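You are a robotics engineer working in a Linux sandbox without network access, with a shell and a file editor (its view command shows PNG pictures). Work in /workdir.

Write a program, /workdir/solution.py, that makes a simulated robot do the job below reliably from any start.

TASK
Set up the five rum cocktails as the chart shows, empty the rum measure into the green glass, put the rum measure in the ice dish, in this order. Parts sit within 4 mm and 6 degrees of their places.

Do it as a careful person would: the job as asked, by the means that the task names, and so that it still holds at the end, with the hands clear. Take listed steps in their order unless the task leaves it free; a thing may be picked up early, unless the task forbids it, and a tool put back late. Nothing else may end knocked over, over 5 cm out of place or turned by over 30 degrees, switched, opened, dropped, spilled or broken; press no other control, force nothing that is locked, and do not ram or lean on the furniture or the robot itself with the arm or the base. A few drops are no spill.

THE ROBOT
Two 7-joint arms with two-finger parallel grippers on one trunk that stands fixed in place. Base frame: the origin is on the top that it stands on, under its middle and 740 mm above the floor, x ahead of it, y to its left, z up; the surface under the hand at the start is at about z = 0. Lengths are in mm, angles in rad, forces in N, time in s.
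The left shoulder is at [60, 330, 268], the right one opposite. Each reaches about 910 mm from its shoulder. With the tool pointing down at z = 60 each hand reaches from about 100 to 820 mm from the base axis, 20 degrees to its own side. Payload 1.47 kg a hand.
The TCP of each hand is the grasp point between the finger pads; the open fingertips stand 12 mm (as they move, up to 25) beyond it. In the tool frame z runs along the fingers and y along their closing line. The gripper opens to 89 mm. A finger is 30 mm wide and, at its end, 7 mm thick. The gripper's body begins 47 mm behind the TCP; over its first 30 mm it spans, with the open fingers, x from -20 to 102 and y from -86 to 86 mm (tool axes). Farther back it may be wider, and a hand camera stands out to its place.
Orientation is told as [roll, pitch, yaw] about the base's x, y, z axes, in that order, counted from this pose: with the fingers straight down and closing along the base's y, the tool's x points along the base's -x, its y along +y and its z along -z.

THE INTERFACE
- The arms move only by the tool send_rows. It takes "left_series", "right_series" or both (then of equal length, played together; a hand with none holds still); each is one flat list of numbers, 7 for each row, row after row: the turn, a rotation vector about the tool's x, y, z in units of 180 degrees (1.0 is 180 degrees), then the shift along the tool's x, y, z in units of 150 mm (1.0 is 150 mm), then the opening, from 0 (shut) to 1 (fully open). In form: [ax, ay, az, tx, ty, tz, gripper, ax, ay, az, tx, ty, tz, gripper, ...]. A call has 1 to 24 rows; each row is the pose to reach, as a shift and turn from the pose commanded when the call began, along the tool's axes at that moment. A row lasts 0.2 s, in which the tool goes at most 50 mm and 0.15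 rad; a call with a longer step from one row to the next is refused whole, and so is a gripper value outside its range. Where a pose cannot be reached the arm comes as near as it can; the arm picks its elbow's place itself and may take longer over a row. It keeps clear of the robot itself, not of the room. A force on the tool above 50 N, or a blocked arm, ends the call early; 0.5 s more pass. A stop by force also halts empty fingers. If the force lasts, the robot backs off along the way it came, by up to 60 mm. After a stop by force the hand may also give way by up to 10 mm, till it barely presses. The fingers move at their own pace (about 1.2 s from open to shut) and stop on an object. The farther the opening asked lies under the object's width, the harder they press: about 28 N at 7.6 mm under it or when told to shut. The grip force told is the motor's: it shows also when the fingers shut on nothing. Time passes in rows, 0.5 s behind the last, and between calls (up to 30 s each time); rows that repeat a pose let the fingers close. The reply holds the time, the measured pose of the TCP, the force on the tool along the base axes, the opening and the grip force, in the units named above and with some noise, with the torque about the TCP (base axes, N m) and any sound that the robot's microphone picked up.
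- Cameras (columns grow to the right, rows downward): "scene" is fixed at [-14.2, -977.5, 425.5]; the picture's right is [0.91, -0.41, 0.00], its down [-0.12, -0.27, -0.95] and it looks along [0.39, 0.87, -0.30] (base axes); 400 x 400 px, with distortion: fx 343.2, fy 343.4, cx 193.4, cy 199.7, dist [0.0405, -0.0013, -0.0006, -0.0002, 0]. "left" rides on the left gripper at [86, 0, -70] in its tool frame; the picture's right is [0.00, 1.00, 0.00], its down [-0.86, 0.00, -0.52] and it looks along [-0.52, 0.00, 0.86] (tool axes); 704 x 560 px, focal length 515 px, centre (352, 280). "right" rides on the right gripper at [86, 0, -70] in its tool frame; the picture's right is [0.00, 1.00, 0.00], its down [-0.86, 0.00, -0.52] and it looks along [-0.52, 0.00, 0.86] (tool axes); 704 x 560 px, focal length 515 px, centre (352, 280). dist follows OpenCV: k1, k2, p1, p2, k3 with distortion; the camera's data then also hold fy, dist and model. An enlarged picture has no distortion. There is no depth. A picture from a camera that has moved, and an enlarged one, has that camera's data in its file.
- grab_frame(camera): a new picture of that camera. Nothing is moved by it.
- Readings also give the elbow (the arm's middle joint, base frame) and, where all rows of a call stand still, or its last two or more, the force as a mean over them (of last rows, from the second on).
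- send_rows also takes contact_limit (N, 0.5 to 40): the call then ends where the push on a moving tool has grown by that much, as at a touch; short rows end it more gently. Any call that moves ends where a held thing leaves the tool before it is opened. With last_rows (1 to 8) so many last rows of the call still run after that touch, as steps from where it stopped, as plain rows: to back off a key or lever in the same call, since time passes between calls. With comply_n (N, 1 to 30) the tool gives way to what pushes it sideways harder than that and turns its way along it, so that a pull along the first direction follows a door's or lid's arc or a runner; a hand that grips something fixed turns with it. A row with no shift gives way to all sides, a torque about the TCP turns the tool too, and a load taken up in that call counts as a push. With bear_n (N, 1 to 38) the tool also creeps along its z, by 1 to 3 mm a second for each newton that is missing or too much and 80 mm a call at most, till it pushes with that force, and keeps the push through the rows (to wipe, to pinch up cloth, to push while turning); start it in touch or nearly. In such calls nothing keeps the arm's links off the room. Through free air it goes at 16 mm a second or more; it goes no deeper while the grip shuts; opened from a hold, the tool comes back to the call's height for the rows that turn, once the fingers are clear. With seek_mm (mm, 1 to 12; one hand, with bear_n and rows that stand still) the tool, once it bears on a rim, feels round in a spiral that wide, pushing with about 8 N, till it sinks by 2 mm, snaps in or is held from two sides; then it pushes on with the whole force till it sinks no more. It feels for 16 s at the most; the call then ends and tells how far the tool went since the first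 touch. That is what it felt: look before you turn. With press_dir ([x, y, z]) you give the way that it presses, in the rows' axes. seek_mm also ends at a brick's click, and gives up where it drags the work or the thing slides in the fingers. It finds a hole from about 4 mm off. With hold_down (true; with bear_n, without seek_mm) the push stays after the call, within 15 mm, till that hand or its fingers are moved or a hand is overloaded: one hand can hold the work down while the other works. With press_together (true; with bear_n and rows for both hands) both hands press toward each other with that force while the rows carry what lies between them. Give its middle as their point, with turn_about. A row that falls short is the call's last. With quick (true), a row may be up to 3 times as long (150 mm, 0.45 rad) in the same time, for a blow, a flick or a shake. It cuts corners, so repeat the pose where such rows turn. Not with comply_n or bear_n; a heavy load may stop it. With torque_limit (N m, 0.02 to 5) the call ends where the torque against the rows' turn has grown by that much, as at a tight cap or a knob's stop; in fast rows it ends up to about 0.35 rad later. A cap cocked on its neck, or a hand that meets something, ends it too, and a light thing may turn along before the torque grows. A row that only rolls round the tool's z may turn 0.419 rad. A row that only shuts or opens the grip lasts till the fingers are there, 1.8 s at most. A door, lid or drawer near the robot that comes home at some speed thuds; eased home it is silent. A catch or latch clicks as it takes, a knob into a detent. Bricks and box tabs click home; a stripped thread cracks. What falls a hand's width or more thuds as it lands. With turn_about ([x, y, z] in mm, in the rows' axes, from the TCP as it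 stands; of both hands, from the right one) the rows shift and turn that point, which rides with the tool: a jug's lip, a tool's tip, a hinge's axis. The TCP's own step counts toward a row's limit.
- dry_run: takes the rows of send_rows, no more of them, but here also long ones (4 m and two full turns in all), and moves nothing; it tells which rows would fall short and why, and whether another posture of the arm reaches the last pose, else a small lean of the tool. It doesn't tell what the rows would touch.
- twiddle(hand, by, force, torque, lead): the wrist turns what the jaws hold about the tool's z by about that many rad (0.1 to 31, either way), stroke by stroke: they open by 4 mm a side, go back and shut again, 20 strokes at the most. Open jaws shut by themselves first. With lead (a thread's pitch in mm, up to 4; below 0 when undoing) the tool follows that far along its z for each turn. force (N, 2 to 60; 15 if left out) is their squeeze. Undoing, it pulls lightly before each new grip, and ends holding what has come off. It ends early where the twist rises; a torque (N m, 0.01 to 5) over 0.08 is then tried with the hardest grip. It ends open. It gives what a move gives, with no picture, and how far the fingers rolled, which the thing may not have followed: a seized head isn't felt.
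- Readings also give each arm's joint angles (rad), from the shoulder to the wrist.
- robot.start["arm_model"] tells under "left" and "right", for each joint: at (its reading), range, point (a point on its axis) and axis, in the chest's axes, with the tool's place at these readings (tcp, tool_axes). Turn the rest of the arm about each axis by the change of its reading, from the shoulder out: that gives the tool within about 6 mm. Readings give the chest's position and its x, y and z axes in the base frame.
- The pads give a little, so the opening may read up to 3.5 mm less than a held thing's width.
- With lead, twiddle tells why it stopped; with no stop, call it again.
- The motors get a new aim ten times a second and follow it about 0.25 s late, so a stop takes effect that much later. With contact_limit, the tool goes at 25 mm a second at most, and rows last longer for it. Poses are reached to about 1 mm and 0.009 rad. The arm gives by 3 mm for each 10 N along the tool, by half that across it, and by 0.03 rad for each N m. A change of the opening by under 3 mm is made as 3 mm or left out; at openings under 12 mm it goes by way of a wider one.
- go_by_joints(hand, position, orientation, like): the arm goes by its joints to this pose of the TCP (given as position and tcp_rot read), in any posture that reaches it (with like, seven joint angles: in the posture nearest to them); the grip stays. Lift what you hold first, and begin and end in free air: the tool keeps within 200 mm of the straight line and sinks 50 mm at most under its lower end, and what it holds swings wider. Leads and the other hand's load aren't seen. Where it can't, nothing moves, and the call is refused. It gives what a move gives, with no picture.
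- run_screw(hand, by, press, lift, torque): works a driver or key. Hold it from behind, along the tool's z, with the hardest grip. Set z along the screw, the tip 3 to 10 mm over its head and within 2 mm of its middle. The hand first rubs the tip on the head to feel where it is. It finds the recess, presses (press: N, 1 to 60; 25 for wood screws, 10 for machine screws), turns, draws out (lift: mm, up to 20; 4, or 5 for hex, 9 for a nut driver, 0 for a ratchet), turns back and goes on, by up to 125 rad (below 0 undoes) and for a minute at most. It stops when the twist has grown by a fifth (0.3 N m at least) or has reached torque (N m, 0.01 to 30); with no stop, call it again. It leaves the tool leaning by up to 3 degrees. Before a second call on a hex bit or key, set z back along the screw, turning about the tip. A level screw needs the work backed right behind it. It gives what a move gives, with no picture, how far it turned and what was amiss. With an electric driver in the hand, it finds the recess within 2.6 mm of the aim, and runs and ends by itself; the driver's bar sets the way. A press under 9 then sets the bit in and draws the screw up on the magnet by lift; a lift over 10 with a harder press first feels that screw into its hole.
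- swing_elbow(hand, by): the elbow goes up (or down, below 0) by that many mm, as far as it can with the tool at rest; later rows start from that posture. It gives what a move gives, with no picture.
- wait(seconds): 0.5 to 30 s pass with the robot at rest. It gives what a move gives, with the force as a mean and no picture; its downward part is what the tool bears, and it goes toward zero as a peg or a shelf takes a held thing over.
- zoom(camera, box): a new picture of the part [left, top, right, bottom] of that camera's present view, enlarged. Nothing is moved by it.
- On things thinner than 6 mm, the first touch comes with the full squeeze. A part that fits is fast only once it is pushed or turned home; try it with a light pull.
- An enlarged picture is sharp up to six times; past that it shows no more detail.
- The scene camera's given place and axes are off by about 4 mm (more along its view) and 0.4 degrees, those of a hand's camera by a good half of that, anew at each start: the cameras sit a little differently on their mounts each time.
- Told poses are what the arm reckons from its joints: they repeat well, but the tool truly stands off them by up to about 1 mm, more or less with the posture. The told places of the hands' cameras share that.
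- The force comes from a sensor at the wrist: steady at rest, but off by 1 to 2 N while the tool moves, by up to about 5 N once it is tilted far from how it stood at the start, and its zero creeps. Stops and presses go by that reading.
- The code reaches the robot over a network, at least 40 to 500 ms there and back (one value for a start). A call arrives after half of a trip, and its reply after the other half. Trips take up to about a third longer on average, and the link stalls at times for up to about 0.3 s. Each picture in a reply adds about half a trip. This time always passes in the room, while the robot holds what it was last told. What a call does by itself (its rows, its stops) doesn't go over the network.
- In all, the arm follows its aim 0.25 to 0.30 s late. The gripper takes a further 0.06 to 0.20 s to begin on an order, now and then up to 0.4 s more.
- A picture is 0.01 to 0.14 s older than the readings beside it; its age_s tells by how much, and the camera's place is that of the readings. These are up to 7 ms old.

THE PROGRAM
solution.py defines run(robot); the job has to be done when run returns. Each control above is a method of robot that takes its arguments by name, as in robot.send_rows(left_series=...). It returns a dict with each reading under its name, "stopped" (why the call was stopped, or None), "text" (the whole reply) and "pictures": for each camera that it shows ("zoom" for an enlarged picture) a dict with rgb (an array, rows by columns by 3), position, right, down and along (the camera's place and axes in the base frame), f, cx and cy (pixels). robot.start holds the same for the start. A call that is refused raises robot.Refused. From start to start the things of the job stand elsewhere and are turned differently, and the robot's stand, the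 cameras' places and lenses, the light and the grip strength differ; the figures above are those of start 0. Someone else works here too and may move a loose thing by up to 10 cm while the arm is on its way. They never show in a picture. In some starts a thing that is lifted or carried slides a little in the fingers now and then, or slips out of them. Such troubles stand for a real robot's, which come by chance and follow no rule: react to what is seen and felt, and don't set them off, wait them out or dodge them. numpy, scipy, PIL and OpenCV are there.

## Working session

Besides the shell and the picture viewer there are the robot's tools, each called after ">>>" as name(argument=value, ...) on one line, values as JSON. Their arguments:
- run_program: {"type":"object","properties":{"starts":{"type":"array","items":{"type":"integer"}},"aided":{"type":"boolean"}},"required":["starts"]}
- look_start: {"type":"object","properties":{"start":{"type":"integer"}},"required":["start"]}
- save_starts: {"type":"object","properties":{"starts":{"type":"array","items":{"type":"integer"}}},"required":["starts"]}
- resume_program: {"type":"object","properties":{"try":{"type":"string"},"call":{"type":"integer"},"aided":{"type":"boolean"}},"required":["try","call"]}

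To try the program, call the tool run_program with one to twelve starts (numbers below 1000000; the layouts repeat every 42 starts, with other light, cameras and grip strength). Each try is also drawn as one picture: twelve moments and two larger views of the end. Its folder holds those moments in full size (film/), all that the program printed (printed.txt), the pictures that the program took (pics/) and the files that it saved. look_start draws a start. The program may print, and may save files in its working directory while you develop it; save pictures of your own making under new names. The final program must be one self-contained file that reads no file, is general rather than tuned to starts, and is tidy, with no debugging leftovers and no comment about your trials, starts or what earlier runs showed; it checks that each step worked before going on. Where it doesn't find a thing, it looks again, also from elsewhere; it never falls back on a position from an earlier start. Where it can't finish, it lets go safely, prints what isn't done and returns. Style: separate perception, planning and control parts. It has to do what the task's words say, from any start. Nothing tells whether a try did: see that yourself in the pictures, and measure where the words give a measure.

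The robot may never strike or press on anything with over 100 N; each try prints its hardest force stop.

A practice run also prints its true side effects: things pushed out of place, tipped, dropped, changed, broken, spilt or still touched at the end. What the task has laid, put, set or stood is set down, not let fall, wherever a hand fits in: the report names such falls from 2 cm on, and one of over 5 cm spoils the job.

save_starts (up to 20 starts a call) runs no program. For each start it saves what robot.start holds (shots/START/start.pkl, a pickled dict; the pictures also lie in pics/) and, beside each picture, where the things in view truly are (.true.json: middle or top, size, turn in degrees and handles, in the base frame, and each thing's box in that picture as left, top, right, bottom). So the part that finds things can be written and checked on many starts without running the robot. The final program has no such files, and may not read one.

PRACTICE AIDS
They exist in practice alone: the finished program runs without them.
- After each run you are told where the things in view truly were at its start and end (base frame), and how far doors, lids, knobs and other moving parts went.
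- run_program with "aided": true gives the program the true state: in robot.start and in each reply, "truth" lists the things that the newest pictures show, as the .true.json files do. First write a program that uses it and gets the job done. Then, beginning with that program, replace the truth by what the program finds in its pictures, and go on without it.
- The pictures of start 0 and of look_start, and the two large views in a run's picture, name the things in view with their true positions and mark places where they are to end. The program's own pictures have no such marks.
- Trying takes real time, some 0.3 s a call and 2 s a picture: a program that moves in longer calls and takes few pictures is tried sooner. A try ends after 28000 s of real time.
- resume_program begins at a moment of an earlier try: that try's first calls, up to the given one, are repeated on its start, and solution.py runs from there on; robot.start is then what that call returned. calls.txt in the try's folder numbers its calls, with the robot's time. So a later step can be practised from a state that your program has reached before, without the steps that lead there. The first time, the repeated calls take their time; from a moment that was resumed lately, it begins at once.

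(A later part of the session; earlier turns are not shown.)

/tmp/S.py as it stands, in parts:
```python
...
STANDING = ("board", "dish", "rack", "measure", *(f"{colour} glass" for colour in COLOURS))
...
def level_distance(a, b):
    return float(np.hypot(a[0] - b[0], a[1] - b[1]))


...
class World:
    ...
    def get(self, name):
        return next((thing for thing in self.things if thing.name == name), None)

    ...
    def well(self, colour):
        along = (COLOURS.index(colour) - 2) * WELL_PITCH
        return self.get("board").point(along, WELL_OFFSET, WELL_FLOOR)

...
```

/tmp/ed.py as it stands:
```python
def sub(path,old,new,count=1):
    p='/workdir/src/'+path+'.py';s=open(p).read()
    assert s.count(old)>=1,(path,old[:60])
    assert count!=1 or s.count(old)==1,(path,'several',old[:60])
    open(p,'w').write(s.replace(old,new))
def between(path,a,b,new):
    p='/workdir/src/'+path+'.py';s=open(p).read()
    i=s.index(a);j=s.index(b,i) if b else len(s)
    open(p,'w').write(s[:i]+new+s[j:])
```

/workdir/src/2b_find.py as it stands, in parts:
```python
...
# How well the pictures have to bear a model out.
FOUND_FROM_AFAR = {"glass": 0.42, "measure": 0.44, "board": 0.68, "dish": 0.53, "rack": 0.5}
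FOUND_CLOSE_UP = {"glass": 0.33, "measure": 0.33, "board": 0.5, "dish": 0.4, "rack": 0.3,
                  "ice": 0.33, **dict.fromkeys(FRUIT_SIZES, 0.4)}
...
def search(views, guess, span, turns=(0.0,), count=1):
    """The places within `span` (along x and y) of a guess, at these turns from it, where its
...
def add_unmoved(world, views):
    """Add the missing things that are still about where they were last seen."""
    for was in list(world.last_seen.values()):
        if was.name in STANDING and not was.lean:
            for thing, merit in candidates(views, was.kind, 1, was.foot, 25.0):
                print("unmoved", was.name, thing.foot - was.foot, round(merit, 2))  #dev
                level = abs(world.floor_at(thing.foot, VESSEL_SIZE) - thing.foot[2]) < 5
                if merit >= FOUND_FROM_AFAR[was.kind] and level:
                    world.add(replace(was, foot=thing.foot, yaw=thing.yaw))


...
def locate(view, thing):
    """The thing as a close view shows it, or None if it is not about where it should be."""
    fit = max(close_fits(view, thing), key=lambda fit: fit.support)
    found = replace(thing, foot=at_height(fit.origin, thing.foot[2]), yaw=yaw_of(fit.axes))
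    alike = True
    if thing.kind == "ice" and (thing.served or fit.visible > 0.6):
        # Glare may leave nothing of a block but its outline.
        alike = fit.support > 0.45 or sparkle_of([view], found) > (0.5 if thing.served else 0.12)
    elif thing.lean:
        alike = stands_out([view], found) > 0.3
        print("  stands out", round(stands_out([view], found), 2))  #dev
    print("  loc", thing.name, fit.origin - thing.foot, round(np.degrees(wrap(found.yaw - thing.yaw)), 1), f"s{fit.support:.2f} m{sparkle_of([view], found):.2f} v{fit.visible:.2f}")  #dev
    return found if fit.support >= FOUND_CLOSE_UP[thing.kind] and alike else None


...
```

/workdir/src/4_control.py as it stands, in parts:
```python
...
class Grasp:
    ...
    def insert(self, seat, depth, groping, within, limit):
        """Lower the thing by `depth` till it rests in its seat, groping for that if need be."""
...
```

>>> run_program(starts=[13,28,44,316,86,78,101,47,50,19], aided=true)

```text
start 13: the program ran to its end; ended at 822 s after 479 calls; force stops 0; side effects: none; picture: runs/052_start13/film.png
truly, at the start (base frame, mm): tasting board middle [212.0, -21.0, 11.0], turned 99.0 degrees; green glass middle [392.0, -127.0, 41.0], turned -98.0 degrees; ice block middle [364.0, 393.0, 20.0], turned -15.0 degrees; lime wheel middle [400.0, -344.0, 27.0], turned -98.0 degrees; blue glass middle [365.0, 194.0, 41.0], turned -70.0 degrees; ice block middle [423.0, 387.0, 20.0], turned -8.0 degrees; lime wheel middle [332.0, -334.0, 27.0], turned -98.0 degrees; orange glass middle [419.0, -24.0, 41.0], turned -1.0 degrees; ice block middle [370.0, 453.0, 20.0], turned -1.0 degrees; orange wheel middle [467.0, -353.0, 33.0], turned -98.0 degrees; yellow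 glass middle [415.0, -221.0, 41.0], turned 174.0 degrees; pineapple wedge middle [366.0, -339.0, 27.0], turned -98.0 degrees; red glass middle [357.0, 101.0, 41.0], turned 89.0 degrees; lemon wheel middle [433.0, -348.0, 30.0], turned -98.0 degrees; rum measure middle [230.0, 374.0, 28.0], turned 58.0 degrees; dish top [397.0, 420.0, 4.0], turned -6.0 degrees
truly, at the end (base frame, mm): tasting board middle [212.0, -21.0, 11.0], turned 99.0 degrees; green glass middle [230.0, -205.0, 54.0], turned -113.0 degrees; ice block middle [216.0, -116.0, 43.0], turned -55.0 degrees; lime wheel middle [198.0, -93.0, 92.0], turned -51.0 degrees; blue glass middle [215.0, -115.0, 54.0], turned -115.0 degrees; ice block middle [201.0, -23.0, 43.0], turned -120.0 degrees; lime wheel middle [213.0, -185.0, 92.0], turned -51.0 degrees; orange glass middle [201.0, -24.0, 54.0], turned -31.0 degrees; ice block middle [230.0, -207.0, 43.0], turned -171.0 degrees; orange wheel middle [185.0, -3.0, 92.0], turned -50.0 degrees; yellow glass middle [186.0, 68.0, 54.0], turned 174.0 degrees; pineapple wedge middle [168.0, 88.0, 93.0], turned -51.0 degrees; red glass middle [172.0, 159.0, 54.0], turned 104.0 degrees; lemon wheel middle [155.0, 179.0, 92.0], turned 129.0 degrees; rum measure middle [397.0, 420.0, 32.0], turned 28.0 degrees; dish top [397.0, 420.0, 4.0], turned -6.0 degrees
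[479] All done.

start 28: the program ran to its end; ended at 773 s after 482 calls; force stops 0; side effects: none; picture: runs/052_start28/film.png
truly, at the start (base frame, mm): tasting board middle [276.0, 8.0, 11.0], turned -88.0 degrees; green glass middle [436.0, -73.0, 41.0], turned -125.0 degrees; ice block middle [279.0, 363.0, 20.0], turned -25.0 degrees; lime wheel middle [256.0, -311.0, 27.0], turned -100.0 degrees; blue glass middle [500.0, 429.0, 41.0], turned 23.0 degrees; ice block middle [336.0, 346.0, 20.0], turned -18.0 degrees; lime wheel middle [190.0, -298.0, 27.0], turned -100.0 degrees; orange glass middle [437.0, 27.0, 41.0], turned -8.0 degrees; ice block middle [296.0, 420.0, 20.0], turned -11.0 degrees; orange wheel middle [323.0, -323.0, 33.0], turned -100.0 degrees; yellow glass middle [416.0, -186.0, 41.0], turned -169.0 degrees; pineapple wedge middle [223.0, -305.0, 27.0], turned -100.0 degrees; red glass middle [421.0, 132.0, 41.0], turned -66.0 degrees; lemon wheel middle [290.0, -317.0, 30.0], turned -100.0 degrees; rum measure middle [419.0, 260.0, 28.0], turned -91.0 degrees; dish top [316.0, 383.0, 4.0], turned -16.0 degrees
truly, at the end (base frame, mm): tasting board middle [276.0, 8.0, 11.0], turned -88.0 degrees; green glass middle [281.0, 192.0, 54.0], turned -95.0 degrees; ice block middle [286.0, 9.0, 43.0], turned 54.0 degrees; lime wheel middle [296.0, 169.0, 92.0], turned -58.0 degrees; blue glass middle [284.0, 101.0, 54.0], turned 173.0 degrees; lime wheel middle [299.0, 78.0, 92.0], turned -58.0 degrees; orange glass middle [288.0, 9.0, 54.0], turned 97.0 degrees; ice block middle [285.0, 101.0, 43.0], turned -63.0 degrees; orange wheel middle [302.0, -13.0, 92.0], turned -58.0 degrees; yellow glass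 middle [290.0, -84.0, 54.0], turned -169.0 degrees; pineapple wedge middle [305.0, -107.0, 93.0], turned -58.0 degrees; red glass middle [294.0, -176.0, 54.0], turned -82.0 degrees; lemon wheel middle [308.0, -199.0, 92.0], turned -58.0 degrees; rum measure middle [316.0, 383.0, 32.0], turned -61.0 degrees; dish top [316.0, 383.0, 4.0], turned -16.0 degrees
[482] All done.

start 44: the program ran to its end; ended at 299 s after 199 calls; force stops 0; side effects: none; picture: runs/052_start44/film.png
truly, at the start (base frame, mm): tasting board middle [294.0, -44.0, 11.0], turned -91.0 degrees; green glass middle [438.0, -200.0, 41.0], turned -20.0 degrees; ice block middle [170.0, 395.0, 20.0], turned -84.0 degrees; lime wheel middle [252.0, -398.0, 27.0], turned -97.0 degrees; blue glass middle [449.0, 260.0, 41.0], turned -63.0 degrees; ice block middle [185.0, 337.0, 20.0], turned -77.0 degrees; lime wheel middle [184.0, -390.0, 27.0], turned -97.0 degrees; orange glass middle [454.0, -65.0, 41.0], turned -7.0 degrees; ice block middle [228.0, 410.0, 20.0], turned -70.0 degrees; orange wheel middle [319.0, -407.0, 33.0], turned -97.0 degrees; yellow glass middle [398.0, -359.0, 41.0], turned -86.0 degrees; pineapple wedge middle [218.0, -394.0, 27.0], turned -97.0 degrees; red glass middle [442.0, 125.0, 41.0], turned 178.0 degrees; lemon wheel middle [285.0, -402.0, 30.0], turned -97.0 degrees; rum measure middle [387.0, 363.0, 28.0], turned -97.0 degrees; dish top [206.0, 373.0, 4.0], turned -75.0 degrees
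truly, at the end (base frame, mm): tasting board middle [294.0, -44.0, 11.0], turned -91.0 degrees; green glass middle [438.0, -200.0, 41.0], turned -20.0 degrees; ice block middle [170.0, 395.0, 20.0], turned -84.0 degrees; lime wheel middle [252.0, -398.0, 27.0], turned -97.0 degrees; blue glass middle [449.0, 260.0, 41.0], turned -63.0 degrees; ice block middle [185.0, 337.0, 20.0], turned -77.0 degrees; lime wheel middle [184.0, -390.0, 27.0], turned -97.0 degrees; orange glass middle [454.0, -65.0, 41.0], turned -7.0 degrees; ice block middle [228.0, 410.0, 20.0], turned -70.0 degrees; orange wheel middle [319.0, -407.0, 33.0], turned -97.0 degrees; yellow glass middle [398.0, -359.0, 41.0], turned -86.0 degrees; pineapple wedge middle [218.0, -394.0, 27.0], turned -97.0 degrees; red glass middle [442.0, 125.0, 41.0], turned 178.0 degrees; lemon wheel middle [285.0, -402.0, 30.0], turned -97.0 degrees; rum measure middle [387.0, 363.0, 28.0], turned -97.0 degrees; dish top [206.0, 373.0, 4.0], turned -75.0 degrees
[66] Trouble: there is no sign of the board.
[132] Trouble: there is no sign of the board.
[198] Trouble: there is no sign of the board.
[199] Not done: put the green glass on the board; put the blue glass on the board; put the orange glass on the board; put the yellow glass on the board; put the red glass on the board; put ice into th

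start 316: the program ran to its end; ended at 733 s after 465 calls; force stops 0; side effects: none; picture: runs/052_start316/film.png
truly, at the start (base frame, mm): tasting board middle [272.0, 28.0, 11.0], turned -93.0 degrees; green glass middle [424.0, -236.0, 41.0], turned -91.0 degrees; ice block middle [225.0, 514.0, 20.0], turned 165.0 degrees; lime wheel middle [259.0, -277.0, 27.0], turned -87.0 degrees; blue glass middle [489.0, 341.0, 41.0], turned 74.0 degrees; ice block middle [165.0, 520.0, 20.0], turned 172.0 degrees; lime wheel middle [191.0, -281.0, 27.0], turned -87.0 degrees; orange glass middle [508.0, 14.0, 41.0], turned 3.0 degrees; ice block middle [219.0, 455.0, 20.0], turned 179.0 degrees; orange wheel middle [327.0, -274.0, 33.0], turned -87.0 degrees; yellow glass middle [452.0, -69.0, 41.0], turned -92.0 degrees; pineapple wedge middle [225.0, -279.0, 27.0], turned -87.0 degrees; red glass middle [437.0, 106.0, 41.0], turned -49.0 degrees; lemon wheel middle [293.0, -276.0, 30.0], turned -87.0 degrees; rum measure middle [388.0, 465.0, 28.0], turned -101.0 degrees; dish top [192.0, 487.0, 4.0], turned 174.0 degrees
truly, at the end (base frame, mm): tasting board middle [272.0, 28.0, 11.0], turned -93.0 degrees; green glass middle [293.0, 211.0, 54.0], turned -46.0 degrees; red glass middle [274.0, -157.0, 54.0], turned 56.0 degrees; lemon wheel middle [287.0, -181.0, 92.0], turned -63.0 degrees; rum measure middle [193.0, 488.0, 32.0], turned -56.0 degrees; dish top [192.0, 487.0, 4.0], turned 174.0 degrees; ice dish middle [192.0, 487.0, 7.0], turned 174.0 degrees
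[465] All done.

start 86: the program ran to its end; ended at 861 s after 557 calls; force stops 0; side effects: none; picture: runs/052_start86/film.png
truly, at the start (base frame, mm): tasting board middle [294.0, -44.0, 11.0], turned -91.0 degrees; green glass middle [438.0, -200.0, 41.0], turned -20.0 degrees; ice block middle [170.0, 395.0, 20.0], turned -84.0 degrees; lime wheel middle [252.0, -398.0, 27.0], turned -97.0 degrees; blue glass middle [449.0, 260.0, 41.0], turned -63.0 degrees; ice block middle [185.0, 337.0, 20.0], turned -77.0 degrees; lime wheel middle [184.0, -390.0, 27.0], turned -97.0 degrees; orange glass middle [454.0, -65.0, 41.0], turned -7.0 degrees; ice block middle [228.0, 410.0, 20.0], turned -70.0 degrees; orange wheel middle [319.0, -407.0, 33.0], turned -97.0 degrees; yellow glass middle [398.0, -359.0, 41.0], turned -86.0 degrees; pineapple wedge middle [218.0, -394.0, 27.0], turned -97.0 degrees; red glass middle [442.0, 125.0, 41.0], turned 178.0 degrees; lemon wheel middle [285.0, -403.0, 30.0], turned -97.0 degrees; rum measure middle [387.0, 363.0, 28.0], turned -97.0 degrees; dish top [206.0, 373.0, 4.0], turned -75.0 degrees
truly, at the end (base frame, mm): tasting board middle [294.0, -44.0, 11.0], turned -91.0 degrees; green glass middle [309.0, 140.0, 54.0], turned 100.0 degrees; ice block middle [305.0, -45.0, 43.0], turned -132.0 degrees; lime wheel middle [322.0, 116.0, 92.0], turned -61.0 degrees; blue glass middle [308.0, 48.0, 54.0], turned 51.0 degrees; ice block middle [308.0, 49.0, 43.0], turned -157.0 degrees; lime wheel middle [321.0, 25.0, 92.0], turned 118.0 degrees; orange glass middle [305.0, -44.0, 54.0], turned 125.0 degrees; orange wheel middle [318.0, -67.0, 92.0], turned 118.0 degrees; yellow glass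 middle [305.0, -136.0, 54.0], turned -11.0 degrees; pineapple wedge middle [318.0, -160.0, 93.0], turned 119.0 degrees; red glass middle [301.0, -229.0, 54.0], turned 28.0 degrees; lemon wheel middle [314.0, -253.0, 92.0], turned -61.0 degrees; rum measure middle [207.0, 374.0, 32.0], turned -160.0 degrees; dish top [206.0, 373.0, 4.0], turned -75.0 degrees
[557] All done.

start 78: the program ran to its end; ended at 794 s after 515 calls; force stops 0; side effects: none; picture: runs/052_start78/film.png
truly, at the start (base frame, mm): tasting board middle [204.0, -41.0, 11.0], turned -78.0 degrees; green glass middle [377.0, -115.0, 41.0], turned -88.0 degrees; ice block middle [252.0, 431.0, 20.0], turned 174.0 degrees; lime wheel middle [253.0, -418.0, 27.0], turned -115.0 degrees; blue glass middle [429.0, 238.0, 41.0], turned -75.0 degrees; ice block middle [192.0, 428.0, 20.0], turned -179.0 degrees; lime wheel middle [192.0, -390.0, 27.0], turned -115.0 degrees; orange glass middle [407.0, -36.0, 41.0], turned -94.0 degrees; ice block middle [255.0, 371.0, 20.0], turned -172.0 degrees; orange wheel middle [315.0, -447.0, 33.0], turned -115.0 degrees; yellow glass middle [387.0, -210.0, 41.0], turned -104.0 degrees; pineapple wedge middle [223.0, -404.0, 27.0], turned -115.0 degrees; red glass middle [364.0, 98.0, 41.0], turned 168.0 degrees; lemon wheel middle [284.0, -433.0, 30.0], turned -115.0 degrees; rum measure middle [239.0, 268.0, 28.0], turned 161.0 degrees; dish top [224.0, 399.0, 4.0], turned -177.0 degrees
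truly, at the end (base frame, mm): tasting board middle [204.0, -41.0, 11.0], turned -78.0 degrees; green glass middle [179.0, 141.0, 54.0], turned -43.0 degrees; ice block middle [198.0, 51.0, 43.0], turned 125.0 degrees; lime wheel middle [197.0, 121.0, 92.0], turned 132.0 degrees; blue glass middle [197.0, 52.0, 54.0], turned -63.0 degrees; ice block middle [216.0, -38.0, 43.0], turned 62.0 degrees; lime wheel middle [215.0, 31.0, 92.0], turned -48.0 degrees; orange glass middle [215.0, -39.0, 54.0], turned -80.0 degrees; orange wheel middle [232.0, -58.0, 92.0], turned -48.0 degrees; yellow glass middle [234.0, -130.0, 54.0], turned -119.0 degrees; pineapple wedge middle [252.0, -150.0, 93.0], turned 132.0 degrees; red glass middle [253.0, -219.0, 54.0], turned 123.0 degrees; lemon wheel middle [271.0, -240.0, 92.0], turned 132.0 degrees; rum measure middle [225.0, 400.0, 32.0], turned 132.0 degrees; dish top [224.0, 399.0, 4.0], turned -177.0 degrees; garnish rack middle [253.0, -418.0, 9.0], turned -115.0 degrees
[514] All done.

start 101: the program ran to its end; ended at 812 s after 513 calls; force stops 0; side effects: none; picture: runs/052_start101/film.png
truly, at the start (base frame, mm): tasting board middle [256.0, 111.0, 11.0], turned -91.0 degrees; green glass middle [441.0, 166.0, 41.0], turned 4.0 degrees; ice block middle [241.0, 539.0, 20.0], turned 40.0 degrees; lime wheel middle [202.0, -202.0, 27.0], turned -79.0 degrees; blue glass middle [386.0, 72.0, 41.0], turned 119.0 degrees; ice block middle [280.0, 585.0, 20.0], turned 47.0 degrees; lime wheel middle [135.0, -215.0, 27.0], turned -79.0 degrees; orange glass middle [388.0, -133.0, 41.0], turned -73.0 degrees; ice block middle [195.0, 578.0, 20.0], turned 54.0 degrees; orange wheel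 middle [269.0, -189.0, 33.0], turned -79.0 degrees; yellow glass middle [376.0, -322.0, 41.0], turned -176.0 degrees; pineapple wedge middle [168.0, -209.0, 27.0], turned -79.0 degrees; red glass middle [81.0, 197.0, 41.0], turned 115.0 degrees; lemon wheel middle [235.0, -196.0, 30.0], turned -79.0 degrees; rum measure middle [368.0, 315.0, 28.0], turned -123.0 degrees; dish top [238.0, 582.0, 4.0], turned 49.0 degrees
truly, at the end (base frame, mm): tasting board middle [256.0, 111.0, 11.0], turned -91.0 degrees; green glass middle [270.0, 295.0, 54.0], turned -86.0 degrees; ice block middle [268.0, 203.0, 43.0], turned -65.0 degrees; lime wheel middle [284.0, 272.0, 92.0], turned -61.0 degrees; blue glass middle [269.0, 203.0, 54.0], turned 148.0 degrees; ice block middle [268.0, 110.0, 43.0], turned -38.0 degrees; lime wheel middle [283.0, 179.0, 92.0], turned 120.0 degrees; orange glass middle [268.0, 111.0, 54.0], turned -43.0 degrees; orange wheel middle [281.0, 87.0, 92.0], turned -60.0 degrees; yellow glass middle [266.0, 19.0, 54.0], turned -117.0 degrees; pineapple wedge middle [280.0, -5.0, 93.0], turned -60.0 degrees; red glass middle [267.0, -73.0, 54.0], turned 160.0 degrees; lemon wheel middle [280.0, -96.0, 92.0], turned -60.0 degrees; rum measure middle [238.0, 581.0, 32.0], turned -64.0 degrees; dish top [238.0, 582.0, 4.0], turned 49.0 degrees; ice dish middle [238.0, 582.0, 7.0], turned 49.0 degrees
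[513] All done.

start 47: the program ran to its end; ended at 875 s after 510 calls; force stops 0; side effects: none; picture: runs/052_start47/film.png
truly, at the start (base frame, mm): tasting board middle [248.0, -316.0, 11.0], turned -72.0 degrees; green glass middle [438.0, -452.0, 41.0], turned -24.0 degrees; lime wheel middle [329.0, -636.0, 27.0], turned -98.0 degrees; blue glass middle [390.0, -1.0, 41.0], turned -130.0 degrees; ice block middle [137.0, 120.0, 20.0], turned -150.0 degrees; lime wheel middle [261.0, -627.0, 27.0], turned -98.0 degrees; orange glass middle [441.0, -331.0, 41.0], turned 4.0 degrees; orange wheel middle [396.0, -646.0, 33.0], turned -98.0 degrees; yellow glass middle [426.0, -736.0, 41.0], turned -91.0 degrees; pineapple wedge middle [295.0, -632.0, 27.0], turned -98.0 degrees; red glass middle [450.0, -169.0, 41.0], turned 83.0 degrees; lemon wheel middle [362.0, -641.0, 30.0], turned -98.0 degrees; rum measure middle [395.0, 172.0, 28.0], turned -70.0 degrees; recipe chart middle [643.0, 4.0, 133.0], turned -96.0 degrees; ice dish middle [178.0, 110.0, 7.0], turned -148.0 degrees
truly, at the end (base frame, mm): tasting board middle [248.0, -316.0, 11.0], turned -72.0 degrees; green glass middle [204.0, -136.0, 54.0], turned 106.0 degrees; ice block middle [260.0, -312.0, 43.0], turned -20.0 degrees; lime wheel middle [224.0, -154.0, 92.0], turned -42.0 degrees; blue glass middle [232.0, -224.0, 54.0], turned -160.0 degrees; lime wheel middle [253.0, -243.0, 92.0], turned -42.0 degrees; orange glass middle [260.0, -312.0, 54.0], turned 64.0 degrees; ice block middle [233.0, -226.0, 43.0], turned -137.0 degrees; orange wheel middle [280.0, -330.0, 92.0], turned -42.0 degrees; yellow glass middle [287.0, -401.0, 54.0], turned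 -46.0 degrees; pineapple wedge middle [307.0, -418.0, 93.0], turned -42.0 degrees; red glass middle [317.0, -489.0, 54.0], turned -128.0 degrees; lemon wheel middle [337.0, -507.0, 92.0], turned -42.0 degrees; garnish rack middle [329.0, -636.0, 9.0], turned -98.0 degrees
[510] All done.

start 50: the program ran to its end; ended at 1109 s after 673 calls; force stops 0; side effects: none; picture: runs/052_start50/film.png
truly, at the start (base frame, mm): tasting board middle [203.0, 57.0, 11.0], turned -97.0 degrees; green glass middle [370.0, -120.0, 41.0], turned -101.0 degrees; ice block middle [192.0, 402.0, 20.0], turned 8.0 degrees; lime wheel middle [294.0, -316.0, 27.0], turned -88.0 degrees; blue glass middle [358.0, 487.0, 41.0], turned 22.0 degrees; ice block middle [249.0, 420.0, 20.0], turned 15.0 degrees; lime wheel middle [227.0, -318.0, 27.0], turned -88.0 degrees; orange glass middle [344.0, -13.0, 41.0], turned 53.0 degrees; ice block middle [174.0, 459.0, 20.0], turned 22.0 degrees; orange wheel middle [362.0, -315.0, 33.0], turned -88.0 degrees; yellow glass middle [66.0, -197.0, 41.0], turned -176.0 degrees; pineapple wedge middle [260.0, -317.0, 27.0], turned -88.0 degrees; red glass middle [384.0, 109.0, 41.0], turned -6.0 degrees; lemon wheel middle [328.0, -316.0, 30.0], turned -88.0 degrees; rum measure middle [437.0, 393.0, 28.0], turned -160.0 degrees; dish top [212.0, 439.0, 4.0], turned 17.0 degrees
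truly, at the end (base frame, mm): tasting board middle [203.0, 57.0, 11.0], turned -97.0 degrees; green glass middle [238.0, 238.0, 54.0], turned -41.0 degrees; ice block middle [216.0, 58.0, 43.0], turned -46.0 degrees; lime wheel middle [248.0, 214.0, 92.0], turned -67.0 degrees; blue glass middle [228.0, 146.0, 54.0], turned -35.0 degrees; lime wheel middle [239.0, 121.0, 92.0], turned -67.0 degrees; orange glass middle [216.0, 57.0, 54.0], turned 33.0 degrees; ice block middle [228.0, 146.0, 43.0], turned -72.0 degrees; orange wheel middle [226.0, 32.0, 92.0], turned -67.0 degrees; yellow glass middle [204.0, -36.0, 54.0], turned 123.0 degrees; pineapple wedge middle [215.0, -60.0, 93.0], turned -67.0 degrees; red glass middle [194.0, -127.0, 54.0], turned -51.0 degrees; lemon wheel middle [204.0, -151.0, 92.0], turned -67.0 degrees; rum measure middle [212.0, 440.0, 32.0], turned -163.0 degrees; dish top [212.0, 439.0, 4.0], turned 17.0 degrees; ice dish middle [212.0, 439.0, 7.0], turned 17.0 degrees
[565] Trouble: the green glass is not where it was.
[673] All done.

start 19: the program ran to its end; ended at 782 s after 513 calls; force stops 0; side effects: none; picture: runs/052_start19/film.png
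truly, at the start (base frame, mm): tasting board middle [327.0, -90.0, 11.0], turned -91.0 degrees; green glass middle [503.0, -419.0, 41.0], turned 90.0 degrees; lime wheel middle [363.0, -420.0, 27.0], turned -76.0 degrees; blue glass middle [398.0, 209.0, 41.0], turned 68.0 degrees; lime wheel middle [297.0, -437.0, 27.0], turned -76.0 degrees; orange wheel middle [429.0, -403.0, 33.0], turned -76.0 degrees; yellow glass middle [457.0, -160.0, 41.0], turned -140.0 degrees; pineapple wedge middle [330.0, -428.0, 27.0], turned -76.0 degrees; red glass middle [282.0, 241.0, 41.0], turned 3.0 degrees; lemon wheel middle [396.0, -411.0, 30.0], turned -76.0 degrees; rum measure middle [493.0, 169.0, 28.0], turned -4.0 degrees; recipe chart middle [643.0, 127.0, 133.0], turned -91.0 degrees
truly, at the end (base frame, mm): tasting board middle [327.0, -90.0, 11.0], turned -91.0 degrees; green glass middle [341.0, 94.0, 54.0], turned -68.0 degrees; lime wheel middle [355.0, 72.0, 92.0], turned 119.0 degrees; blue glass middle [340.0, 2.0, 54.0], turned 53.0 degrees; ice block middle [340.0, 2.0, 43.0], turned 24.0 degrees; lime wheel middle [354.0, -21.0, 92.0], turned 120.0 degrees; orange glass middle [339.0, -89.0, 54.0], turned 57.0 degrees; ice block middle [339.0, -91.0, 43.0], turned 49.0 degrees; orange wheel middle [352.0, -112.0, 92.0], turned 119.0 degrees; yellow glass middle [338.0, -182.0, 54.0], turned -140.0 degrees; pineapple wedge middle [352.0, -205.0, 93.0], turned -60.0 degrees; red glass middle [338.0, -274.0, 54.0], turned -42.0 degrees; lemon wheel middle [351.0, -297.0, 92.0], turned -60.0 degrees; rum measure middle [356.0, 414.0, 32.0], turned 116.0 degrees; dish top [355.0, 414.0, 4.0], turned 113.0 degrees
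[39] Trouble: the green glass is not where it was.
[513] All done.
```

```bash
cd /workdir; python3 tools/judge.py runs/052_start*; for r in runs/052_*; do echo $r $(head -1 $r/log.txt) $(grep "cand board" $r/log.txt | head -4 | sed 's/.*\] //' | tr '\n' ' '); done; grep "cand board" runs/052_start44/log.txt | head -8; sed -n '/== add_rum/,$p' runs/052_start50/log.txt | cut -c1-200 | head -50
```

```text
052_start101   0/2.0/43   1/1.0/43   3/1.0/43  0/1.2  1/0.7  1/0.3  1/0.7  1/1.1
052_start13    0/2.0/43   1/1.4/43   1/1.0/43  0/1.4  0/0.7  1/1.4  0/1.5  0/1.4
052_start19    1/1.0/43   0/0.0/43   0/2.0/43  0/2.2  1/1.2  0/1.1  1/1.2  1/1.1
052_start28    0/2.0/43   0/1.0/43   2/2.0/43  0/0.5  0/0.5  0/1.4  0/0.5  0/0.7
052_start316   1/1.4/43   0/1.0/43  -1/1.0/43  0/0.7  0/0.7  0/0.7  0/0.7  0/0.7
052_start44  - - - - - - - -
052_start47   -1/1.0/43   0/2.2/43   2/0.0/43  0/0.6  0/0.8  0/0.6  0/1.5  0/0.6
052_start50   -2/1.0/43   0/0.0/43   1/1.0/43  0/1.5  0/0.4  0/0.8  0/1.3  0/1.5
052_start78   -1/1.4/43  -2/1.4/43   0/1.4/43  0/0.6  0/0.7  0/2.0  0/0.6  0/0.7
052_start86   -3/1.0/43  -1/1.0/43  -1/1.0/43  0/0.3 -1/1.1 -1/1.1  0/0.3  0/0.3
runs/052_start101 (1.22, 0, 0) 0.82 True 0.69 False 0.66 False 0.42 False
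runs/052_start13 (1.22, 0, 0) 0.81 True 0.66 False 0.65 False 0.49 False
runs/052_start19 (1.22, 0, 0) 0.79 True 0.67 False 0.65 False 0.43 False
runs/052_start28 (1.22, 0, 0) 0.76 True 0.62 False 0.59 False 0.38 False
runs/052_start316 (1.22, 0, 0) 0.8 True 0.65 False 0.62 False 0.53 False
runs/052_start44 (0.6, 0.8, 3) 0.61 True 0.49 True 0.49 True 0.39 True
runs/052_start47 (0.6, 0.8, 3) 0.71 True 0.59 False 0.57 False 0.45 False
runs/052_start50 (0.6, 0.8, 3) 0.67 True 0.57 True 0.57 True 0.37 True
runs/052_start78 (0.6, 0.8, 3) 0.68 True 0.58 False 0.54 False 0.44 False
runs/052_start86 (0.6, 0.8, 3) 0.71 True 0.6 False 0.58 False 0.49 False
[30] cand board [292.98 -44.89] 0.61 True
[30] cand board [ 291.02 -136.77] 0.49 True
[30] cand board [295.1   46.83] 0.49 True
[30] cand board [ 289.   -228.66] 0.39 True
[66] cand board [293.44 -45.19] 0.63 True
[66] cand board [ 291.54 -137.02] 0.53 True
[66] cand board [295.36  46.61] 0.51 True
[66] cand board [ 289.58 -228.99] 0.43 True
[540] == add_rum
[548] plan left 0.95 1.72
[552]   ELBOW 436 130 560
[553]   loc measure [0.13 0.38 1.02] 0.0 s0.89 m0.14 v1.00
[555]   loc measure [ 0.36 -0.18  1.17] 0.0 s0.70 m0.14 v0.83
[564]   held [-0.11  0.    0.84] -0.0 s0.61
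[565]   loc green glass [-0.13  0.49  0.21] 0.0 s0.32 m0.48 v0.74
[565] Trouble: the green glass is not where it was.
[566]   held [2.06 0.   1.04] 2.4 s0.41
[566]   SLID
[581]   ELBOW 366 77 442
[582] unmoved green glass [-0.49  0.65  0.  ] 0.25
[582]   ice peaks [0.08, 0.06, 0.04, 0.03]
[582] found dish 213 440 17; rack 294 -317 92; measure 438 393 0; board 204 57 -97
[585]   ELBOW 411 70 477
[589]   ELBOW 255 293 545
[590] unmoved green glass [0.02 0.6  0.  ] 0.42
[590] cand glass [210.45  52.39] 0.32 False
[590] cand glass [224.89 143.7 ] 0.31 False
[590]   ice peaks [0.07, 0.05, 0.04, 0.03]
[590] found dish 213 440 17; rack 294 -317 92; measure 438 393 0; board 204 57 -97
[590]   on top [238.21 238.73  13.  ] 0.34
[590]   on top [42.49 56.5   0.  ] 0.09
[590]   on top [50.97 68.15  0.  ] 0.04
[590]   on top [35.83 45.4   0.  ] 0.19
[590]   lying [([227.0, 239.0, 49.0], np.float64(0.0)), ([240.0, 233.0, 49.0], np.float64(0.0)), ([242.0, 243.0, 49.0], np.float64(0.0)), ([-20.0, -36.0, 27.0], np.float64(0.0)), ([-45.0, 59.0, 27.0],
[610]   ELBOW 449 68 512
[617] unmoved green glass [0.32 1.24 0.  ] 0.51
[617]   ice peaks [0.02, 0.02, 0.02, 0.02]
[617] found dish 213 440 17; rack 294 -317 92; measure 438 393 0; board 204 57 -97
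[622] plan left 0.95 1.72
[626]   ELBOW 435 131 561
[627]   loc measure [-0.37 -1.69  0.96] 0.0 s0.90 m0.14 v1.00
[629]   loc measure [0.27 0.48 1.09] 0.0 s0.69 m0.13 v0.82
[638]   held [0.09 0.   2.23] -0.0 s0.61
[639]   loc green glass [-0.39 -0.42  0.14] 0.0 s0.33 m0.48 v0.75
[642]   rum 0.24
[647]   held [-0.28  0.    0.8 ] 0.2 s0.57
[647]   rum 0.06
[651]   held [-0.27  0.    0.85] 0.2 s0.58
[652]   out of sight dish
[654]   loc dish [-1.64  1.34  0.71] -0.2 s0.86 m0.00 v0.43
[655]   held [-0.3   0.    0.92] 0.2 s0.55
[659]   insert [0. 0. 0.] [-0.01 -0.84 -0.5 ] [-0.3  0.1 -0.4]
[662]   loc measure [ 0.46 -1.16  1.31] 0.0 s0.63 m0.21 v0.89
[669]   ELBOW 323 221 538
[670]   loc measure [-0.25  0.25  0.67] 0.0 s0.78 m0.22 v1.00
[670]   loc dish [ 0.62 -1.18  0.81] -0.1 s0.83 m0.22 v1.00
[670]   off middle [ 0.4  -0.26  0.  ]
[670] == stand_clear
```

```bash
cd /workdir; cat /tmp/mg.py; cat > /tmp/mg2.py <<'E'
import glob,re,numpy as np,collections
best=collections.defaultdict(dict)
for f in sorted(glob.glob('/workdir/runs/0[345]*/log.txt')):
    run=f.split('/')[-2]
    if run[:3] in('051','052'): continue
    c=collections.defaultdict(list)
    for l in open(f):
        m=re.search(r"cand (\w+) \[.*\] ([\d.]+) (\w+)",l)
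        if m: c[m[1]].append((float(m[2]),m[3]))
        if '] found' in l: break
    for k,v in c.items():
        t=[x for x,ok in v if ok=='True'];n=5 if k=='glass' else 1
        if len(t)>=n: best[k][run.split('start')[1]]=(t[n-1],t[n] if len(t)>n else 0, v[1][0] if len(v)>1 else 0)
for k,v in best.items():
    a=np.array(list(v.values()));print(k,len(a),'true',np.sort(a[:,0])[:8],'next clear',np.sort(a[:,1])[::-1][:5],'ratio',np.sort(a[:,2]/a[:,0])[::-1][:5].round(2))
E
python3 /tmp/mg2.py; python3 /tmp/mg.py 04
```

```text
import glob,re,numpy as np,sys
from collections import defaultdict
np.set_printoptions(precision=2,suppress=True,linewidth=170)
L=defaultdict(list);rum=defaultdict(list);held=[]
for f in sorted(sum((glob.glob(f'/workdir/runs/{p}*/log.txt') for p in sys.argv[1:]),[])):
    step='';nr=0;lines=open(f).read().split('\n');ins=False
    for l in lines:
        if '== ' in l: step=l.split('== ')[1].split()[0];ins=False
        m=re.search(r'loc (.*?) \[(.*?)\] (\S+) s(\S+) m(\S+) v(\S+)',l)
        if m:
            nm=m[1].split()[-1] if 'glass' in m[1] else m[1]
            if step=='add_ice' and nm=='glass': ins=True
            if step=='garnish' and nm=='glass': ins=True
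            if float(m[6])>=0.3 or nm=='board': L[nm+(' served' if ins and nm not in('glass',) else '')].append((float(m[4]),float(m[5]),f.split('/')[-2]+l.split()[0]))
        m=re.search(r'  rum (\S+)',l)
        if m: rum[min(nr,1)].append(float(m[1]));nr+=1
        m=re.search(r'held .* s(\S+)',l)
        if m: held.append(float(m[1]))
for k in sorted(L):
    s=np.array([x[0] for x in L[k]]);print(f'{k:17}{len(s):5}',np.quantile(s,[0,.01,.03,.1,.5]),[x[2][4:].replace('start','')+f' {x[0]}' for x in sorted(L[k])[:4]])
a=np.array([x[:2] for x in L['ice']]);print('loose ice with m<0.25',a[a[:,1]<0.25].tolist())
for k in rum: print('rum','before' if k==0 else 'after',len(rum[k]),np.quantile(rum[k],[0,.05,.5,.95,1]))
print('held',np.quantile(held,[0,.01,.05,.5]))
board 68 true [0.68 0.74 0.75 0.76 0.76 0.77 0.77 0.77] next clear [0. 0. 0. 0. 0.] ratio [0.93 0.87 0.86 0.85 0.85]
dish 68 true [0.66 0.69 0.7  0.71 0.71 0.71 0.72 0.72] next clear [0.62 0.57 0.55 0.54 0.51] ratio [0.82 0.82 0.81 0.81 0.81]
rack 68 true [0.51 0.66 0.69 0.7  0.73 0.74 0.75 0.76] next clear [0.52 0.52 0.48 0.46 0.46] ratio [0.86 0.8  0.8  0.79 0.79]
glass 68 true [0.6  0.62 0.63 0.64 0.65 0.66 0.67 0.67] next clear [0. 0. 0. 0. 0.] ratio [1.28 1.24 1.24 1.24 1.23]
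measure 68 true [0.57 0.58 0.58 0.58 0.59 0.59 0.59 0.59] next clear [0.31 0.31 0.31 0.3  0.  ] ratio [0.59 0.58 0.56 0.55 0.53]
board              288 [0.54 0.57 0.62 0.64 0.77] ['51[139] 0.54', '45[84] 0.54', '33[85] 0.54', '55[137] 0.58']
board served        36 [0.62 0.62 0.62 0.64 0.74] ['58[164] 0.62', '59[205] 0.62', '62[115] 0.62', '62[173] 0.63']
dish               138 [0.71 0.72 0.8  0.85 0.9 ] ['63[309] 0.71', '58[264] 0.72', '44[476] 0.72', '55[268] 0.74']
dish served         15 [0.84 0.84 0.84 0.85 0.9 ] ['62[73] 0.84', '60[69] 0.84', '59[225] 0.87', '61[128] 0.89']
glass             1198 [0.04 0.37 0.42 0.49 0.76] ['50[100] 0.04', '15[100] 0.05', '101[66] 0.05', '54[70] 0.09']
ice                173 [0.26 0.31 0.36 0.44 0.56] ['54[209] 0.26', '15[266] 0.3', '43[265] 0.32', '43[237] 0.35']
ice served         261 [0.38 0.4  0.42 0.47 0.55] ['60[126] 0.38', '55[210] 0.39', '92[279] 0.4', '31[217] 0.4']
lemon               58 [0.66 0.67 0.67 0.7  0.81] ['71[396] 0.66', '50[467] 0.67', '45[413] 0.67', '45[415] 0.68']
lemon served        29 [0.72 0.73 0.74 0.76 0.81] ['18[436] 0.72', '54[451] 0.74', '69[406] 0.75', '43[438] 0.76']
lime               114 [0.45 0.47 0.52 0.56 0.72] ['31[297] 0.45', '78[304] 0.47', '15[357] 0.5', '92[321] 0.51']
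lime served         57 [0.66 0.67 0.69 0.76 0.82] ['44[316] 0.66', '57[343] 0.68', '92[341] 0.7', '57[316] 0.74']
measure            161 [0.39 0.42 0.46 0.54 0.68] ['92[521] 0.39', '60[297] 0.41', '54[496] 0.42', '12[501] 0.43']
orange              58 [0.61 0.64 0.67 0.72 0.79] ['31[358] 0.61', '101[418] 0.66', '33[363] 0.67', '31[356] 0.71']
orange served       29 [0.65 0.66 0.68 0.71 0.78] ['102[420] 0.65', '53[355] 0.68', '71[362] 0.7', '52[422] 0.71']
pineapple           58 [0.52 0.55 0.58 0.61 0.75] ['43[386] 0.52', '86[394] 0.58', '78[397] 0.58', '51[369] 0.59']
pineapple served    29 [0.53 0.54 0.56 0.63 0.74] ['92[437] 0.53', '31[450] 0.57', '78[417] 0.62', '101[466] 0.63']
rack               140 [0.34 0.39 0.5  0.64 0.75] ['31[297] 0.34', '78[304] 0.34', '31[325] 0.47', '100[301] 0.47']
loose ice with m<0.25 [[0.32, 0.19], [0.3, 0.07], [0.52, 0.24], [0.26, 0.16], [0.6, 0.14]]
rum before 36 [0.02 0.03 0.24 0.35 0.38]
rum after 36 [0.02 0.04 0.07 0.13 0.25]
held [0.12 0.16 0.38 0.51]
```

```bash
cd /workdir; cat > /tmp/mg3.py <<'E'
import glob,re,numpy as np,pickle
for f in sorted(glob.glob('/workdir/runs/0[345]*/log.txt')):
    run=f.split('/')[-2];d=None
    for l in open(f):
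        m=re.search(r'\[(\d+)\]   loc (.*?) \[(.*?)\] (\S+) s(\S+) m(\S+) v(\S+)',l)
        if not m: continue
        k=m[2].split()[-1] if 'glass' in m[2] else m[2]
        lim={'glass':.36,'measure':.38,'board':.54,'dish':.5,'rack':.36,'ice':.35}.get(k,.45)
        if float(m[5])<lim and float(m[7])>=.08:
            off=np.hypot(*np.array(m[3].split(),float)[:2])
            print(k,m[5],f'off {off:.1f} v{m[7]}',run[1:].replace('_start','/'),m[1])
E
python3 /tmp/mg3.py | sort | awk '{k=$1; if(k!=p){printf "\n%s: ",k; p=k}; printf "%s(%s,%s,%s) ",$2,$4,$5,$6}'
```

```text
board: 0.46(0.7,v0.13,52/78) 0.47(0.6,v0.28,52/50) 0.50(0.4,v0.19,52/50) 0.51(0.8,v0.13,52/86) 0.52(0.6,v0.18,52/86) 0.52(0.7,v0.15,52/50) 0.53(0.4,v0.21,52/47) 0.53(0.6,v0.12,52/47) 0.53(0.8,v0.22,52/50) 0.53(0.9,v0.10,52/86) 
glass: 0.03(11.0,v1.00,30/18) 0.03(11.4,v1.00,51/105) 0.04(10.0,v1.00,43/50) 0.04(4.6,v1.00,32/24) 0.05(10.5,v1.00,41/15) 0.05(5.4,v1.00,45/101) 0.05(8.0,v1.00,50/302) 0.06(11.3,v1.00,50/308) 0.06(13.9,v1.00,50/308) 0.06(8.3,v1.00,52/19) 0.07(9.7,v1.00,50/308) 0.08(13.1,v1.00,38/29) 0.08(2.7,v1.00,50/308) 0.09(10.0,v1.00,43/54) 0.09(4.6,v1.00,50/307) 0.20(4.1,v1.00,34/35) 0.20(5.2,v1.00,34/35) 0.20(5.2,v1.00,34/35) 0.20(8.8,v1.00,32/24) 0.20(9.1,v1.00,32/24) 0.21(3.3,v1.00,34/35) 0.21(5.6,v1.00,34/35) 0.21(6.4,v1.00,34/35) 0.22(3.7,v1.00,34/35) 0.22(3.7,v1.00,34/35) 0.22(3.9,v1.00,34/35) 0.22(4.2,v1.00,34/35) 0.23(5.6,v1.00,34/35) 0.23(5.9,v1.00,34/35) 0.25(1.9,v1.00,32/24) 0.25(6.7,v1.00,32/24) 0.26(3.3,v1.00,33/35) 0.26(3.3,v1.00,33/35) 0.26(7.0,v1.00,32/24) 0.26(7.8,v1.00,32/24) 0.30(7.2,v1.00,32/24) 0.31(6.3,v1.00,33/35) 0.31(6.3,v1.00,33/35) 0.31(6.4,v1.00,33/35) 0.31(6.5,v1.00,33/35) 0.31(6.6,v1.00,33/35) 0.31(6.7,v1.00,33/35) 0.31(7.0,v1.00,33/35) 0.32(0.5,v0.74,52/50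) 0.32(6.7,v1.00,33/35) 0.32(6.9,v1.00,33/35) 0.33(0.6,v0.75,52/50) 0.33(2.3,v1.00,46/98) 0.33(6.4,v1.00,33/35) 0.33(6.6,v1.00,33/35) 0.34(8.6,v0.74,32/24) 0.35(2.0,v1.00,33/32) 0.35(2.8,v1.00,46/98) 0.35(6.7,v0.73,32/24) 0.35(8.4,v0.76,32/24) 
ice: 0.05(7.5,v1.00,35/30) 0.06(10.4,v1.00,35/30) 0.08(2.0,v1.00,33/30) 0.08(2.1,v1.00,33/30) 0.08(2.3,v1.00,33/30) 0.08(2.3,v1.00,33/30) 0.08(2.5,v1.00,33/30) 0.08(2.7,v1.00,33/30) 0.08(2.7,v1.00,33/30) 0.08(2.8,v1.00,33/30) 0.08(2.8,v1.00,33/30) 0.08(3.0,v1.00,33/30) 0.08(3.1,v1.00,33/30) 0.08(3.2,v1.00,33/30) 0.08(3.2,v1.00,33/30) 0.08(3.2,v1.00,33/30) 0.08(3.3,v1.00,33/30) 0.08(3.4,v1.00,33/30) 0.08(3.5,v1.00,33/30) 0.08(3.6,v1.00,33/30) 0.08(3.7,v1.00,33/30) 0.08(4.1,v1.00,33/30) 0.09(1.1,v1.00,33/30) 0.09(1.2,v1.00,33/30) 0.09(11.2,v1.00,50/238) 0.09(2.1,v1.00,33/30) 0.09(2.1,v1.00,33/30) 0.09(2.2,v1.00,33/30) 0.09(2.2,v1.00,33/30) 0.09(2.3,v1.00,33/30) 0.09(2.4,v1.00,33/30) 0.09(2.4,v1.00,33/30) 0.09(2.5,v1.00,33/30) 0.09(2.5,v1.00,33/30) 0.09(2.5,v1.00,33/30) 0.09(2.7,v1.00,33/30) 0.09(2.7,v1.00,33/30) 0.09(2.7,v1.00,33/30) 0.09(2.8,v1.00,33/30) 0.09(2.8,v1.00,33/30) 0.09(2.8,v1.00,33/30) 0.09(2.9,v1.00,33/30) 0.09(3.1,v1.00,33/30) 0.09(3.2,v1.00,33/30) 0.09(3.3,v1.00,33/30) 0.09(3.8,v1.00,33/30) 0.09(3.8,v1.00,33/30) 0.09(3.9,v1.00,33/30) 0.09(4.0,v1.00,33/30) 0.09(4.2,v1.00,33/30) 0.09(4.3,v1.00,33/30) 0.09(4.4,v1.00,35/30) 0.10(10.2,v1.00,35/30) 0.10(12.4,v1.00,50/238) 0.10(13.2,v1.00,50/238) 0.10(2.5,v1.00,35/30) 0.10(2.7,v1.00,33/30) 0.10(3.1,v1.00,33/30) 0.10(3.3,v1.00,33/30) 0.10(3.9,v1.00,33/30) 0.10(3.9,v1.00,33/30) 0.10(3.9,v1.00,33/30) 0.10(4.0,v1.00,33/30) 0.10(4.1,v1.00,33/30) 0.10(4.1,v1.00,33/30) 0.10(4.1,v1.00,33/30) 0.10(4.2,v1.00,33/30) 0.10(4.3,v1.00,33/30) 0.10(4.3,v1.00,33/30) 0.10(4.3,v1.00,33/30) 0.10(4.3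,v1.00,33/30) 0.10(4.3,v1.00,33/30) 0.10(4.4,v1.00,33/30) 0.10(4.4,v1.00,33/30) 0.10(4.4,v1.00,33/30) 0.10(4.4,v1.00,33/30) 0.10(4.4,v1.00,33/30) 0.10(4.5,v1.00,33/30) 0.10(4.5,v1.00,33/30) 0.11(2.1,v1.00,35/30) 0.11(3.9,v1.00,33/30) 0.11(4.0,v1.00,33/30) 0.11(4.1,v1.00,33/30) 0.11(4.1,v1.00,33/30) 0.11(4.1,v1.00,33/30) 0.11(4.2,v1.00,33/30) 0.11(4.2,v1.00,33/30) 0.11(4.2,v1.00,33/30) 0.11(4.2,v1.00,33/30) 0.11(4.2,v1.00,33/30) 0.11(4.3,v1.00,33/30) 0.11(4.3,v1.00,33/30) 0.11(4.4,v1.00,33/30) 0.11(4.4,v1.00,33/30) 0.11(4.4,v1.00,33/30) 0.11(4.4,v1.00,33/30) 0.11(4.4,v1.00,33/30) 0.11(4.4,v1.00,33/30) 0.11(4.5,v1.00,37/30) 0.11(4.6,v1.00,33/30) 0.12(3.8,v1.00,33/30) 0.12(4.1,v1.00,33/30) 0.12(4.1,v1.00,33/30) 0.12(4.2,v1.00,33/30) 0.12(4.2,v1.00,33/30) 0.12(4.2,v1.00,33/30) 0.12(4.3,v1.00,33/30) 0.12(4.3,v1.00,33/30) 0.12(4.5,v1.00,33/30) 0.13(11.7,v1.00,35/30) 0.13(4.2,v1.00,33/30) 0.13(4.2,v1.00,33/30) 0.13(4.4,v1.00,33/30) 0.13(4.4,v1.00,33/30) 0.13(4.6,v1.00,33/30) 0.13(8.2,v1.00,35/30) 0.14(4.1,v1.00,33/30) 0.15(2.9,v1.00,35/30) 0.16(1.9,v1.00,35/30) 0.17(2.7,v1.00,35/30) 0.18(2.0,v1.00,52/47) 0.19(5.6,v1.00,35/30) 0.20(1.3,v1.00,52/316) 0.21(1.5,v1.00,51/316) 0.23(0.6,v1.00,38/12) 0.23(0.9,v1.00,38/12) 0.23(1.5,v1.00,52/28) 0.24(9.8,v1.00,50/238) 0.25(1.1,v1.00,38/12) 0.26(0.6,v1.00,52/19) 0.26(0.8,v1.00,50/309) 0.26(0.9,v1.00,43/54) 0.26(1.0,v1.00,38/12) 0.26(11.1,v1.00,35/30) 0.26(6.6,v1.00,51/4) 0.27(1.2,v1.00,38/41) 0.27(1.3,v1.00,38/39) 0.27(7.2,v1.00,37/30) 0.27(9.5,v1.00,51/4) 0.28(13.0,v0.97,50/238) 0.29(15.0,v1.00,50/238) 0.29(2.5,v1.00,50/238) 0.29(9.7,v1.00,50/238) 0.30(1.6,v1.00,42/15) 0.30(13.9,v1.00,50/238) 0.31(1.4,v1.00,51/39) 0.31(11.3,v1.00,50/238) 0.31(12.7,v1.00,50/238) 0.31(3.8,v1.00,50/238) 0.32(0.8,v1.00,41/43) 0.32(1.0,v1.00,50/238) 0.32(1.5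,v1.00,51/28) 0.32(1.5,v1.00,52/19) 0.32(10.2,v1.00,35/30) 0.32(11.3,v1.00,35/30) 0.32(14.6,v0.93,50/238) 0.32(4.1,v1.00,50/238) 0.32(4.7,v1.00,50/238) 0.32(9.7,v1.00,35/30) 0.32(9.9,v1.00,35/30) 0.33(1.0,v1.00,38/19) 0.33(1.9,v1.00,52/47) 0.33(10.2,v1.00,35/30) 0.33(10.3,v1.00,35/30) 0.33(14.4,v1.00,50/238) 0.33(2.6,v1.00,52/101) 0.33(5.4,v1.00,50/238) 0.33(9.9,v1.00,35/30) 0.34(1.4,v1.00,52/47) 0.34(1.6,v1.00,52/78) 0.34(1.7,v1.00,52/78) 0.34(10.2,v1.00,50/238) 0.34(9.9,v1.00,35/30) 
lemon: 0.40(0.7,v1.00,51/4) 
lime: 0.39(0.8,v0.68,52/78) 0.44(0.5,v1.00,52/78) 
pineapple: 0.33(0.4,v0.31,52/86) 0.37(0.4,v0.80,52/78) 0.43(0.9,v1.00,38/3) 
rack: 0.30(1.6,v0.45,52/78) 0.33(2.6,v0.46,38/36) 0.34(0.8,v0.46,41/31) 0.34(1.2,v0.47,33/31) 0.34(1.6,v0.46,45/78) 0.35(2.8,v0.46,33/34) 
```

```bash
cd /workdir; python3 - <<'E'
import sys;sys.path.insert(0,'/tmp')
from ed import *
sub('2b_find','"board": 0.68','"board": 0.58')
sub('2b_find','''    """Add the missing things that are still about where they were last seen."""
    for was in list(world.last_seen.values()):
        if was.name in STANDING and not was.lean:
''','''    """Add the missing things that are still about where they were last seen. The board is left
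    to a wider search: it would fit here even if it had been moved along by a well."""
    for was in list(world.last_seen.values()):
        if was.name in STANDING and was.kind != "board" and not was.lean:
''')
sub('2b_find','''    """The thing as a close view shows it, or None if it is not about where it should be."""
''','''    """The thing as a close view shows it, or None if it is not about where it should be. A fit
    that lands just where it was expected needs less support."""
''')
sub('2b_find','''    return found if fit.support >= FOUND_CLOSE_UP[thing.kind] and alike else None
''','''    needed = FOUND_CLOSE_UP[thing.kind] * (0.8 if level_distance(found.foot, thing.foot) < 1.5 else 1)
    return found if fit.support >= needed and alike else None
''')
sub('2b_find','''    needed = FOUND_CLOSE_UP[thing.kind] * (0.8 if level_distance(found.foot, thing.foot) < 1.5 else 1)
    return found if fit.support >= needed and alike else None
''','''    bar = FOUND_CLOSE_UP[thing.kind] * (0.8 if level_distance(found.foot, thing.foot) < 1.5 else 1)
    return found if fit.support >= bar and alike else None
''')
E
cat /tmp/res.sh; cat tools/build.py; grep -n "== " runs/052_start28/log.txt | tr '\n' ' '
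```

```text
# res.sh RUN CALL DROPS ONLY
cd /workdir && python3 tools/build.py dev - runs/$1 $2 && sed -i "s/^_DROPS = None/_DROPS = $3/; s/^_ONLY = None/_ONLY = $4/" solution.py
"""build.py stub|dev|final [out] [RUNDIR CALL]  (resume at the step that began after CALL)"""
import sys,pickle
mode=sys.argv[1]
parts={'dev':['1_facts','2a_core','2b_find','3_planning','4_control','5_job','9_dev'],
       'final':['1_facts','2a_core','2b_find','3_planning','4_control','5_job']}[mode]
out=sys.argv[2] if len(sys.argv)>2 and sys.argv[2]!='-' else '/workdir/solution.py'
s=''.join(open(f'/workdir/src/{p}.py').read() for p in parts)
if mode=='final': s=''.join(l for l in s.splitlines(True) if '#dev' not in l)
if len(sys.argv)>3:
    d=pickle.load(open(sys.argv[3]+'/log.pkl','rb'))
    p=[p for p in d['points'] if p['n']==int(sys.argv[4])][0]
    p['start']={k:d['start'][k] for k in('arm_model','chest position')}
    s=s.replace('_RESUME = None','_RESUME = '+repr(pickle.dumps(p)))
open(out,'w').write(s)
2:[0] == place_glass green 34:[56] == place_glass blue 44:[94] == place_glass orange 54:[122] == place_glass yellow 64:[149] == place_glass red 74:[177] == add_ice green 84:[206] == add_ice blue 98:[255] == add_ice orange 107:[284] == garnish green 116:[313] == garnish blue 124:[344] == garnish orange 133:[372] == garnish yellow 142:[405] == garnish red 151:[432] == add_rum 169:[479] == stand_clear 
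```

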